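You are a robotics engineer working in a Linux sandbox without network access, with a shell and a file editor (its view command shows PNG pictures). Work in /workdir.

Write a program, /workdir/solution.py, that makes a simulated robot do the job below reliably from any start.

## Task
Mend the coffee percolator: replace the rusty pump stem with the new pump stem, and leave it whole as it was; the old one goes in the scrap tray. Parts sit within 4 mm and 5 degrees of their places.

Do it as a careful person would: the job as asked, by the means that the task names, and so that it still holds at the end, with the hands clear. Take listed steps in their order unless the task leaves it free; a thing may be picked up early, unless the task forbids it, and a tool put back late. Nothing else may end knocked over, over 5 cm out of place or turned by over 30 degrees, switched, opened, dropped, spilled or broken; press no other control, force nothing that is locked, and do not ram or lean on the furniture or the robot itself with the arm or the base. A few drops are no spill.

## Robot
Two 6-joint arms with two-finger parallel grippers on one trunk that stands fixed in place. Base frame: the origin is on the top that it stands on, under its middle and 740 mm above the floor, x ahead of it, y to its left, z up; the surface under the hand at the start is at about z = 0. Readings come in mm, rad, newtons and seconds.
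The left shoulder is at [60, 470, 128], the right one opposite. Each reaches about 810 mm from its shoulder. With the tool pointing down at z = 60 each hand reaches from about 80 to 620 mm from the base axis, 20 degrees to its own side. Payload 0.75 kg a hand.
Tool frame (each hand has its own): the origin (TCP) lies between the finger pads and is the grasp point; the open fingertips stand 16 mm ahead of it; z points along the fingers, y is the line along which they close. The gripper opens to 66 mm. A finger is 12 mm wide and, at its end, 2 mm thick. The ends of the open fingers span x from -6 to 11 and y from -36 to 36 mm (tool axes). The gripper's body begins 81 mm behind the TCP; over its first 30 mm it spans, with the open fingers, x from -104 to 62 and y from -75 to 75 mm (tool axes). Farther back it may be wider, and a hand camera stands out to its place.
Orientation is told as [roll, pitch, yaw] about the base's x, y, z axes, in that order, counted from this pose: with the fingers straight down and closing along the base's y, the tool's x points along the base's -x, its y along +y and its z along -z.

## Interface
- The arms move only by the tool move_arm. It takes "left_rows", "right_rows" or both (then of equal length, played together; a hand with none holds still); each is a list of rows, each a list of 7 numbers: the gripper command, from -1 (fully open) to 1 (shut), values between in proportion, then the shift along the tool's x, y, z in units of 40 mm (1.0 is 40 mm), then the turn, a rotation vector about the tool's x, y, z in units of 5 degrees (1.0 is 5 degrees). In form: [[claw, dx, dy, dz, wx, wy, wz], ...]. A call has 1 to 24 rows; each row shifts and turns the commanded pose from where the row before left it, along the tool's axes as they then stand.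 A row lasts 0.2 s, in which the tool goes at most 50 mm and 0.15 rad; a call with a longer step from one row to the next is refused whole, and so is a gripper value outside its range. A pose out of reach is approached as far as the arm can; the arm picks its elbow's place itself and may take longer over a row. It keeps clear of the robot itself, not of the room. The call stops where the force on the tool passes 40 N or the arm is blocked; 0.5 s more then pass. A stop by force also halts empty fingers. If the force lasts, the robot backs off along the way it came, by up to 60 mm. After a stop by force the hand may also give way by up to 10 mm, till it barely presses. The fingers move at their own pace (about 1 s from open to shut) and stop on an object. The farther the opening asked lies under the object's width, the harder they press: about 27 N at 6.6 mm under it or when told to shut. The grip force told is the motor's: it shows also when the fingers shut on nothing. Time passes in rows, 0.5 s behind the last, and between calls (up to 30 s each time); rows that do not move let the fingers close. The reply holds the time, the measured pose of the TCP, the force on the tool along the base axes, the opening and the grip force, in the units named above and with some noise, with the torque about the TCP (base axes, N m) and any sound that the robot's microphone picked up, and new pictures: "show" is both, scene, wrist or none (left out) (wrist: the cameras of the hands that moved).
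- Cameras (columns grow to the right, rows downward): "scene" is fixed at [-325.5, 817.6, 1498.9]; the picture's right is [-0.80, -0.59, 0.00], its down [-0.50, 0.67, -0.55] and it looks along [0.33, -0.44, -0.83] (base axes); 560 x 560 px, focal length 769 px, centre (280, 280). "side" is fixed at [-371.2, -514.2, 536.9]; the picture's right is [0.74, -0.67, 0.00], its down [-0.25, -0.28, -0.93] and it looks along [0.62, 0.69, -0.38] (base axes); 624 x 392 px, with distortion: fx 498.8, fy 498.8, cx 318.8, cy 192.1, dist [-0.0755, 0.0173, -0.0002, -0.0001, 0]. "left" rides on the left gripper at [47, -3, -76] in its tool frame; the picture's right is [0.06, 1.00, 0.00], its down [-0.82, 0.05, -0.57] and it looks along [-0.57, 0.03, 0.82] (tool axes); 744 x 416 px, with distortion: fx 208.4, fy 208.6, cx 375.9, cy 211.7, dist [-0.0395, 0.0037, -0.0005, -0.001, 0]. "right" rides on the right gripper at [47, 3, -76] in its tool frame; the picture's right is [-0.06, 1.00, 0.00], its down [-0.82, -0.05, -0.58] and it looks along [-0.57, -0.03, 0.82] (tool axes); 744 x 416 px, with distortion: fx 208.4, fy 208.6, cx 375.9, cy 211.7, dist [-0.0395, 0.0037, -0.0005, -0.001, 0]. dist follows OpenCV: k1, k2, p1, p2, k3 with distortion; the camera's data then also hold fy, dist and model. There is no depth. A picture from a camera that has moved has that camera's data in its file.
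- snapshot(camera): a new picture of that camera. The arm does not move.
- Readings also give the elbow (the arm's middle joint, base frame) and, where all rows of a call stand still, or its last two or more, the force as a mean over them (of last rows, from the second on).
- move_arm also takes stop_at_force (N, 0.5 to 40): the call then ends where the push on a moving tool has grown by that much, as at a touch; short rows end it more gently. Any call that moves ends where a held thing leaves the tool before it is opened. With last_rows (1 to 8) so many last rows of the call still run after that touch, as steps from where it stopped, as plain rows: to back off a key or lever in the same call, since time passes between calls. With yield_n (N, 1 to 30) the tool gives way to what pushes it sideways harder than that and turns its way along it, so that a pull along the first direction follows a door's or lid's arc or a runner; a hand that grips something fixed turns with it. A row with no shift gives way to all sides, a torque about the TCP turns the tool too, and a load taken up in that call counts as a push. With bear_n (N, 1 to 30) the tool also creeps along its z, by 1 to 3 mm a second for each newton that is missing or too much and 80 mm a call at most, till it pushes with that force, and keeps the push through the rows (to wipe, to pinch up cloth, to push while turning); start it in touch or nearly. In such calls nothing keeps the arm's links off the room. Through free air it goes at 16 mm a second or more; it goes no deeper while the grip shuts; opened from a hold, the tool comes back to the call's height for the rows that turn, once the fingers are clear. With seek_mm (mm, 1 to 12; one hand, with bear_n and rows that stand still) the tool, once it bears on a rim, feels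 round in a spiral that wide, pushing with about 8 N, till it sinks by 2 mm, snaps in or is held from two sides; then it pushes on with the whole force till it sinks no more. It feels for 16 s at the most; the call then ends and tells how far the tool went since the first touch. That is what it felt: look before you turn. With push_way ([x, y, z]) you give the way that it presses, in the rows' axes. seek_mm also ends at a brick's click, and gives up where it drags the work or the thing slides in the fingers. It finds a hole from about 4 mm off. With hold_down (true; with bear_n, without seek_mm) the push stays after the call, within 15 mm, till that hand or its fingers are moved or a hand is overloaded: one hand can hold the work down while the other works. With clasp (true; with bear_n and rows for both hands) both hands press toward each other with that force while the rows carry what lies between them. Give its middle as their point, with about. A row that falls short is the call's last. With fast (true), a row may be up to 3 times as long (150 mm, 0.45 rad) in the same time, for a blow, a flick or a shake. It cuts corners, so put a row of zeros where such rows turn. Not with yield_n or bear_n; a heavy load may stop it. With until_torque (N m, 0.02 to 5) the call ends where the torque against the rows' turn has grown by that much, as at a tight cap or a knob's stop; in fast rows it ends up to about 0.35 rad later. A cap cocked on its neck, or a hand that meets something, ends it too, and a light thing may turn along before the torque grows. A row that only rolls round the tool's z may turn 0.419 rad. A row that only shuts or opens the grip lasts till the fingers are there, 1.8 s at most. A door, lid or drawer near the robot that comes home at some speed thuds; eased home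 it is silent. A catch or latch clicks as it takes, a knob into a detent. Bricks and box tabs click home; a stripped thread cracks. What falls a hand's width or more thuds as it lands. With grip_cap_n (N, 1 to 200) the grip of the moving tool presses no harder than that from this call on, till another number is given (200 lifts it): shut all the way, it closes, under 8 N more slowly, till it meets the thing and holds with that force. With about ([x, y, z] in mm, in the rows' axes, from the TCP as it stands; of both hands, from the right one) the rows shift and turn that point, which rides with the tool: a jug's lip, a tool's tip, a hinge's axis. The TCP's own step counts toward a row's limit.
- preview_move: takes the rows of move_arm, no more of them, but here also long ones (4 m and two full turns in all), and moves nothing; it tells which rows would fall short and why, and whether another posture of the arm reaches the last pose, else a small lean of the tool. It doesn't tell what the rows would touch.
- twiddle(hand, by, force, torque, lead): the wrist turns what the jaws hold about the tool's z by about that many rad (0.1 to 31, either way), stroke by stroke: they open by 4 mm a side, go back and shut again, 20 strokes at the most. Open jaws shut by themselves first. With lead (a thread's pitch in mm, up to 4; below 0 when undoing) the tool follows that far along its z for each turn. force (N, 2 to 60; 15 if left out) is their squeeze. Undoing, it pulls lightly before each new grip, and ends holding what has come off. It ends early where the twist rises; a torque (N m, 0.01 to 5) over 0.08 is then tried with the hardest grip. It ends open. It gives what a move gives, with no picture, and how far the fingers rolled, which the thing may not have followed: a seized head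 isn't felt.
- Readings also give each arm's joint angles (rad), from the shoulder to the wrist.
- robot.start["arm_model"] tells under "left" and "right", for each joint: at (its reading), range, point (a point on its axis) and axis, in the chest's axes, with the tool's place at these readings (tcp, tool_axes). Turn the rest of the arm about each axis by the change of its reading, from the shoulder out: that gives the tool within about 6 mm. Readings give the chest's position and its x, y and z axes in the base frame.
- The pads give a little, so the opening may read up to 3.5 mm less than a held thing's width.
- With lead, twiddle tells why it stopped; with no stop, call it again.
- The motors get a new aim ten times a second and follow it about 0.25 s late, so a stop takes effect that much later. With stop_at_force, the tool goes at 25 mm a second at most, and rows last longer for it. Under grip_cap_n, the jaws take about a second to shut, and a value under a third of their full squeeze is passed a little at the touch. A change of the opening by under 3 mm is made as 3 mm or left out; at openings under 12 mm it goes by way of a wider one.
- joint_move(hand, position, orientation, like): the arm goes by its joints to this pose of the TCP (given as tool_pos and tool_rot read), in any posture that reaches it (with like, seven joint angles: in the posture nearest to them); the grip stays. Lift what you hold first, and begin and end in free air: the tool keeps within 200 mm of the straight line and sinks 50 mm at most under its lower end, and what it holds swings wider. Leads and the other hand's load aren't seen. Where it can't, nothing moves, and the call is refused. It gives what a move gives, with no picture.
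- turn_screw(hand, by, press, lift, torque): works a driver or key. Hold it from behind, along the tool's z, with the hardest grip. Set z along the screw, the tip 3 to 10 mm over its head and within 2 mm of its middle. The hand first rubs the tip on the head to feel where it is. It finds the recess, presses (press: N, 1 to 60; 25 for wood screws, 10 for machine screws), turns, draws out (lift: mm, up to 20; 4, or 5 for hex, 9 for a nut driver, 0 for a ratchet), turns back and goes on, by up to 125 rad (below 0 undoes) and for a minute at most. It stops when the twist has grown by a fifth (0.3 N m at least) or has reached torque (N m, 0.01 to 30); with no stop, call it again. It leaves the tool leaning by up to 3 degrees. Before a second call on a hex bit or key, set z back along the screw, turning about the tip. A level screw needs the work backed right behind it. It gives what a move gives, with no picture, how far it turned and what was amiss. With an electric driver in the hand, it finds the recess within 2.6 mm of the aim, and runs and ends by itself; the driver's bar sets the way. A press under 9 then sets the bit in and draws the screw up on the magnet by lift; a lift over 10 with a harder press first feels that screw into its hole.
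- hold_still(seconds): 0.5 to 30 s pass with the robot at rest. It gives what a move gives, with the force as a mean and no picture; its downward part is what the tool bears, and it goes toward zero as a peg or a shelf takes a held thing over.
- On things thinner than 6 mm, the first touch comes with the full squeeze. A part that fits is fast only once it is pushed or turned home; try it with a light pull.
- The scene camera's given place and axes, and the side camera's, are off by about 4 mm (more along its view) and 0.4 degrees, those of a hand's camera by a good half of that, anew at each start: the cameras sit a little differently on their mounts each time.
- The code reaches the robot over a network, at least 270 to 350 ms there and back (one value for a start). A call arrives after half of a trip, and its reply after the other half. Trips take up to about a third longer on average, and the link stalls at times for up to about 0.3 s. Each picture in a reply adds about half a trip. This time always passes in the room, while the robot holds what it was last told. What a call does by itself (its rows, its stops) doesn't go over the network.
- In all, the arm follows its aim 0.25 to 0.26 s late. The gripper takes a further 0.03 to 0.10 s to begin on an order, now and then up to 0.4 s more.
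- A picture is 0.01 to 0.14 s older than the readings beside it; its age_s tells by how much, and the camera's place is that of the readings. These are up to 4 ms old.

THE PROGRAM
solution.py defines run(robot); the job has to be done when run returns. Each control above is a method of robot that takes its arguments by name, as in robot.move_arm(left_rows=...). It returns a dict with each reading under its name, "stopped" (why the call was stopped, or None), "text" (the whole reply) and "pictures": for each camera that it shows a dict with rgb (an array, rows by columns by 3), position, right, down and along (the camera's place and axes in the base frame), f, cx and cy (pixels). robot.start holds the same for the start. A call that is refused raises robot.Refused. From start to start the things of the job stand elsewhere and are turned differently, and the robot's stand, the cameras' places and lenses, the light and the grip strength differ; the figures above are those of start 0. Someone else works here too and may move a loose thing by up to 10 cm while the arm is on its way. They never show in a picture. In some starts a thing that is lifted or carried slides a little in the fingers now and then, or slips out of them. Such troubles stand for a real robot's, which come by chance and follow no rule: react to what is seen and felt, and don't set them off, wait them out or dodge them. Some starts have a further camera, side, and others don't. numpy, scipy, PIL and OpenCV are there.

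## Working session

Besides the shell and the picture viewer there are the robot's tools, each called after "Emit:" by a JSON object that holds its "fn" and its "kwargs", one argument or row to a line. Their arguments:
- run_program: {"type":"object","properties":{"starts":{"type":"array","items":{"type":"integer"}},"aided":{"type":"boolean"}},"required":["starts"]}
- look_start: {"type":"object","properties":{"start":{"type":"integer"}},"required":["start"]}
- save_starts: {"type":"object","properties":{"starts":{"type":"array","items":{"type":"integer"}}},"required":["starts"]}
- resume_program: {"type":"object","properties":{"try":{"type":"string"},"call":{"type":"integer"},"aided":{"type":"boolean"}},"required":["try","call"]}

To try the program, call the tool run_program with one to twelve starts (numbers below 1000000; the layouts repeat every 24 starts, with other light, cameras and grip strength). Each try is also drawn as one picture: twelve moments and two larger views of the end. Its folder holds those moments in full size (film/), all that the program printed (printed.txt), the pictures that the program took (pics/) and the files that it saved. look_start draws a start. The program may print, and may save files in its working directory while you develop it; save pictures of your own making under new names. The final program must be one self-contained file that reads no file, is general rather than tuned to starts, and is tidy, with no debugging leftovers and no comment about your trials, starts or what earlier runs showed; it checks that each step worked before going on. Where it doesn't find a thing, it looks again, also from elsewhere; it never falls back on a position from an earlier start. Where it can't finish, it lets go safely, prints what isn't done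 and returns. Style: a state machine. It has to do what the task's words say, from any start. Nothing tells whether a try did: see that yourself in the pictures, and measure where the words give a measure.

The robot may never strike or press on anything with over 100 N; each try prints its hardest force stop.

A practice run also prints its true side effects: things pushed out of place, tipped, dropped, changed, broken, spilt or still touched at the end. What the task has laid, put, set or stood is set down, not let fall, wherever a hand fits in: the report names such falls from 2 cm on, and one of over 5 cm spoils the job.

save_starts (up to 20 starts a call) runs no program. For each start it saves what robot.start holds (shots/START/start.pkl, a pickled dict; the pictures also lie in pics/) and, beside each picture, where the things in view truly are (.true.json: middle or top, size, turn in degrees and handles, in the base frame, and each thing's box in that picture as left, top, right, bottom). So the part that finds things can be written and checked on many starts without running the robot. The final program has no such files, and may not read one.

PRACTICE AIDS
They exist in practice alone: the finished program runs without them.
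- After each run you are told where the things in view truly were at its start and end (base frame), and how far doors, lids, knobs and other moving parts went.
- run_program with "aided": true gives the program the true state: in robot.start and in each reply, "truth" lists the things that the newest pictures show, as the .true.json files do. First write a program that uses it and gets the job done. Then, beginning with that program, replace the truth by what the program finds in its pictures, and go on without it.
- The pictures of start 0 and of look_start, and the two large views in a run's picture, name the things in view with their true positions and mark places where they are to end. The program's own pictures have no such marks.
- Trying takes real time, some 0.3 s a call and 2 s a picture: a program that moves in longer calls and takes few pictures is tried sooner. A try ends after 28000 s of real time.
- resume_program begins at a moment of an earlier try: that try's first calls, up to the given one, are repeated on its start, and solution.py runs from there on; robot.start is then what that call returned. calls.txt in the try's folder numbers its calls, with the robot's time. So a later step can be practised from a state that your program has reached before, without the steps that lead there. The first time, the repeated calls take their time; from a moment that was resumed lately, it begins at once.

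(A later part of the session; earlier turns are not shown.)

View /workdir/pics/verify.png

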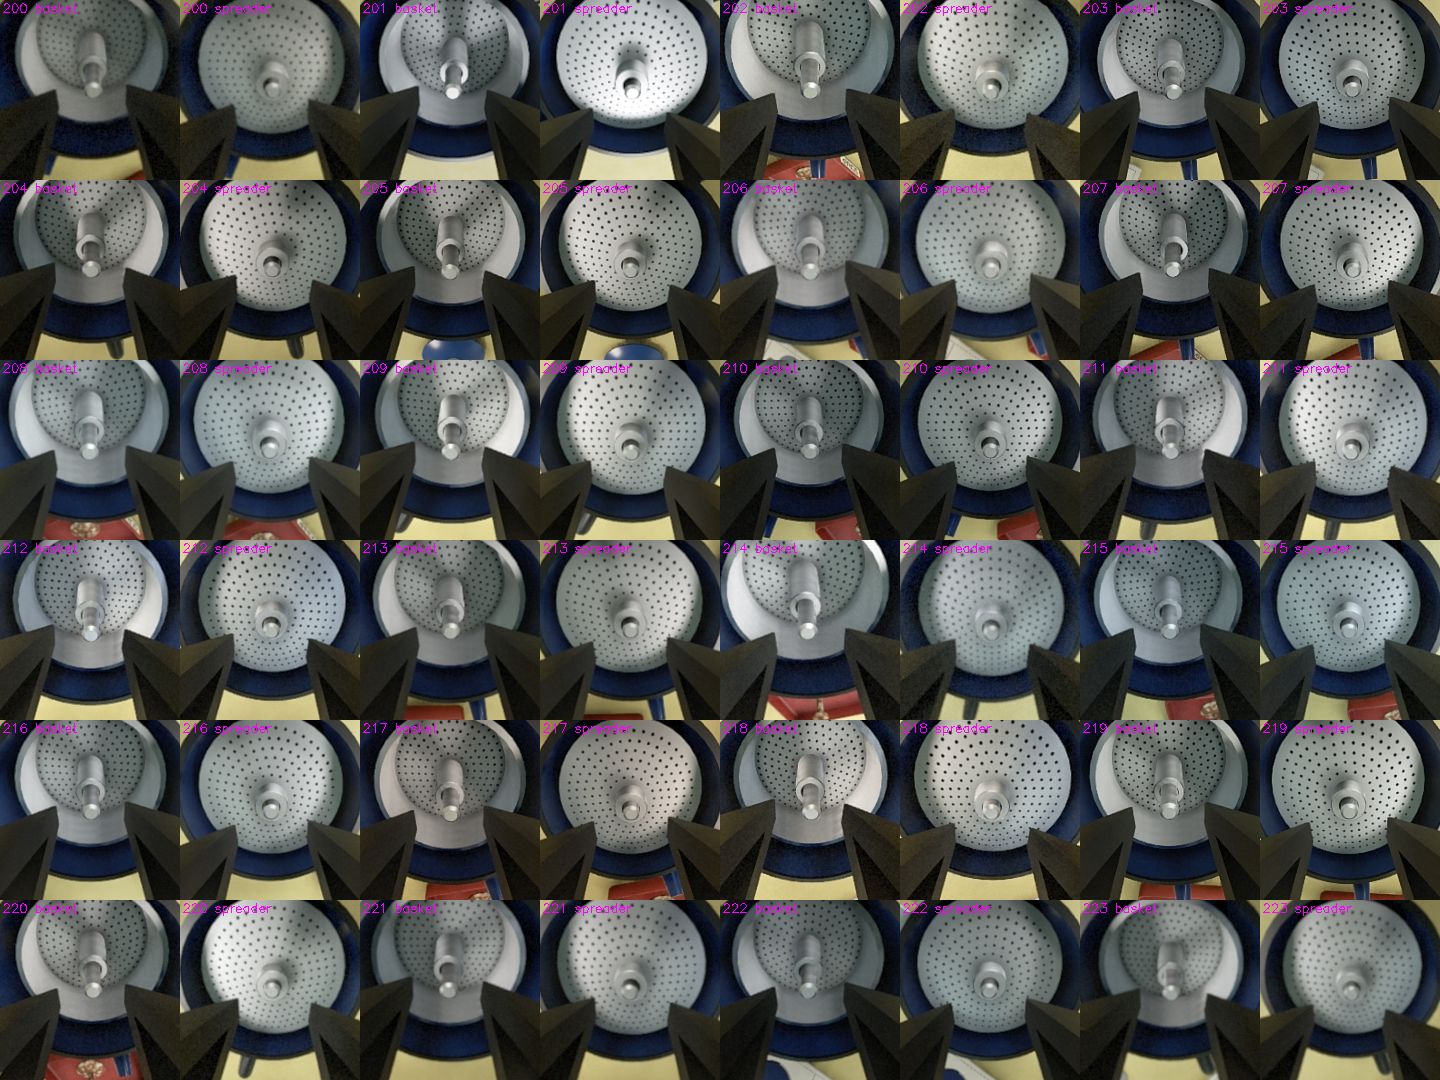

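```bash
cd /workdir; md5sum solution.py runs/023_start200/solution.py runs/024_start223/solution.py; grep -nE "open\(|pickle|truth|print\(|import " solution.py; cat runs/02[34]_*/printed.txt | sort | uniq -c | cut -c1-130; grep -l Trouble runs/02[34]_*/printed.txt | wc -l
```

```text
f4c714bed86f5073a94839ebb7b9ebf4  solution.py
f4c714bed86f5073a94839ebb7b9ebf4  runs/023_start200/solution.py
f4c714bed86f5073a94839ebb7b9ebf4  runs/024_start223/solution.py
10:from collections import defaultdict, namedtuple
11:from dataclasses import dataclass
12:from enum import Enum
13:from functools import partial
14:from itertools import islice, product
15:from typing import Callable
17:import cv2
18:import numpy as np
19:from scipy import ndimage
20:from scipy.spatial.transform import Rotation
912:                print(f"Trouble at {state.name}: {trouble}")
921:        print("Not done: " + "; ".join(undone) if undone else "Done: the percolator is mended.")
960:                print(f"No hand reaches the place of the {part.name}.")
980:                print(f"The {thing.name} is nowhere that a hand could take it from.")
     24 Done: the percolator is mended.
      2 Trouble at FIT: the basket did not find the stem
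      3 Trouble at FIT: the lid rests on something
      1 Trouble at FIT: the spreader did not find the stem
      1 Trouble at INSPECT: the basket sits 2.6 mm off
      1 Trouble at TAKE: the basket is not where it was
      2 Trouble at TAKE: the lid is not where it was
      1 Trouble at TAKE: the right arm stopped in row 7 (right hand): the held thing left the tool; the commanded pose is now the 
      1 Trouble at TAKE: the right arm stopped in row 9 (right hand): the held thing left the tool; the commanded pose is now the 
10
```

```bash
cd /workdir; for r in 017 018 021 022; do echo "$r tries $(ls -d runs/${r}_* | wc -l) done $(grep -l '^Done' runs/${r}_*/log.txt | wc -l) not_done $(grep -l '^Not done' runs/${r}_*/log.txt | wc -l) with_drops $(grep -l '^DROP' runs/${r}_*/log.txt | wc -l)"; done
```

```text
017 tries 6 done 6 not_done 0 with_drops 6
018 tries 8 done 6 not_done 2 with_drops 8
021 tries 8 done 6 not_done 2 with_drops 8
022 tries 3 done 2 not_done 1 with_drops 3
```

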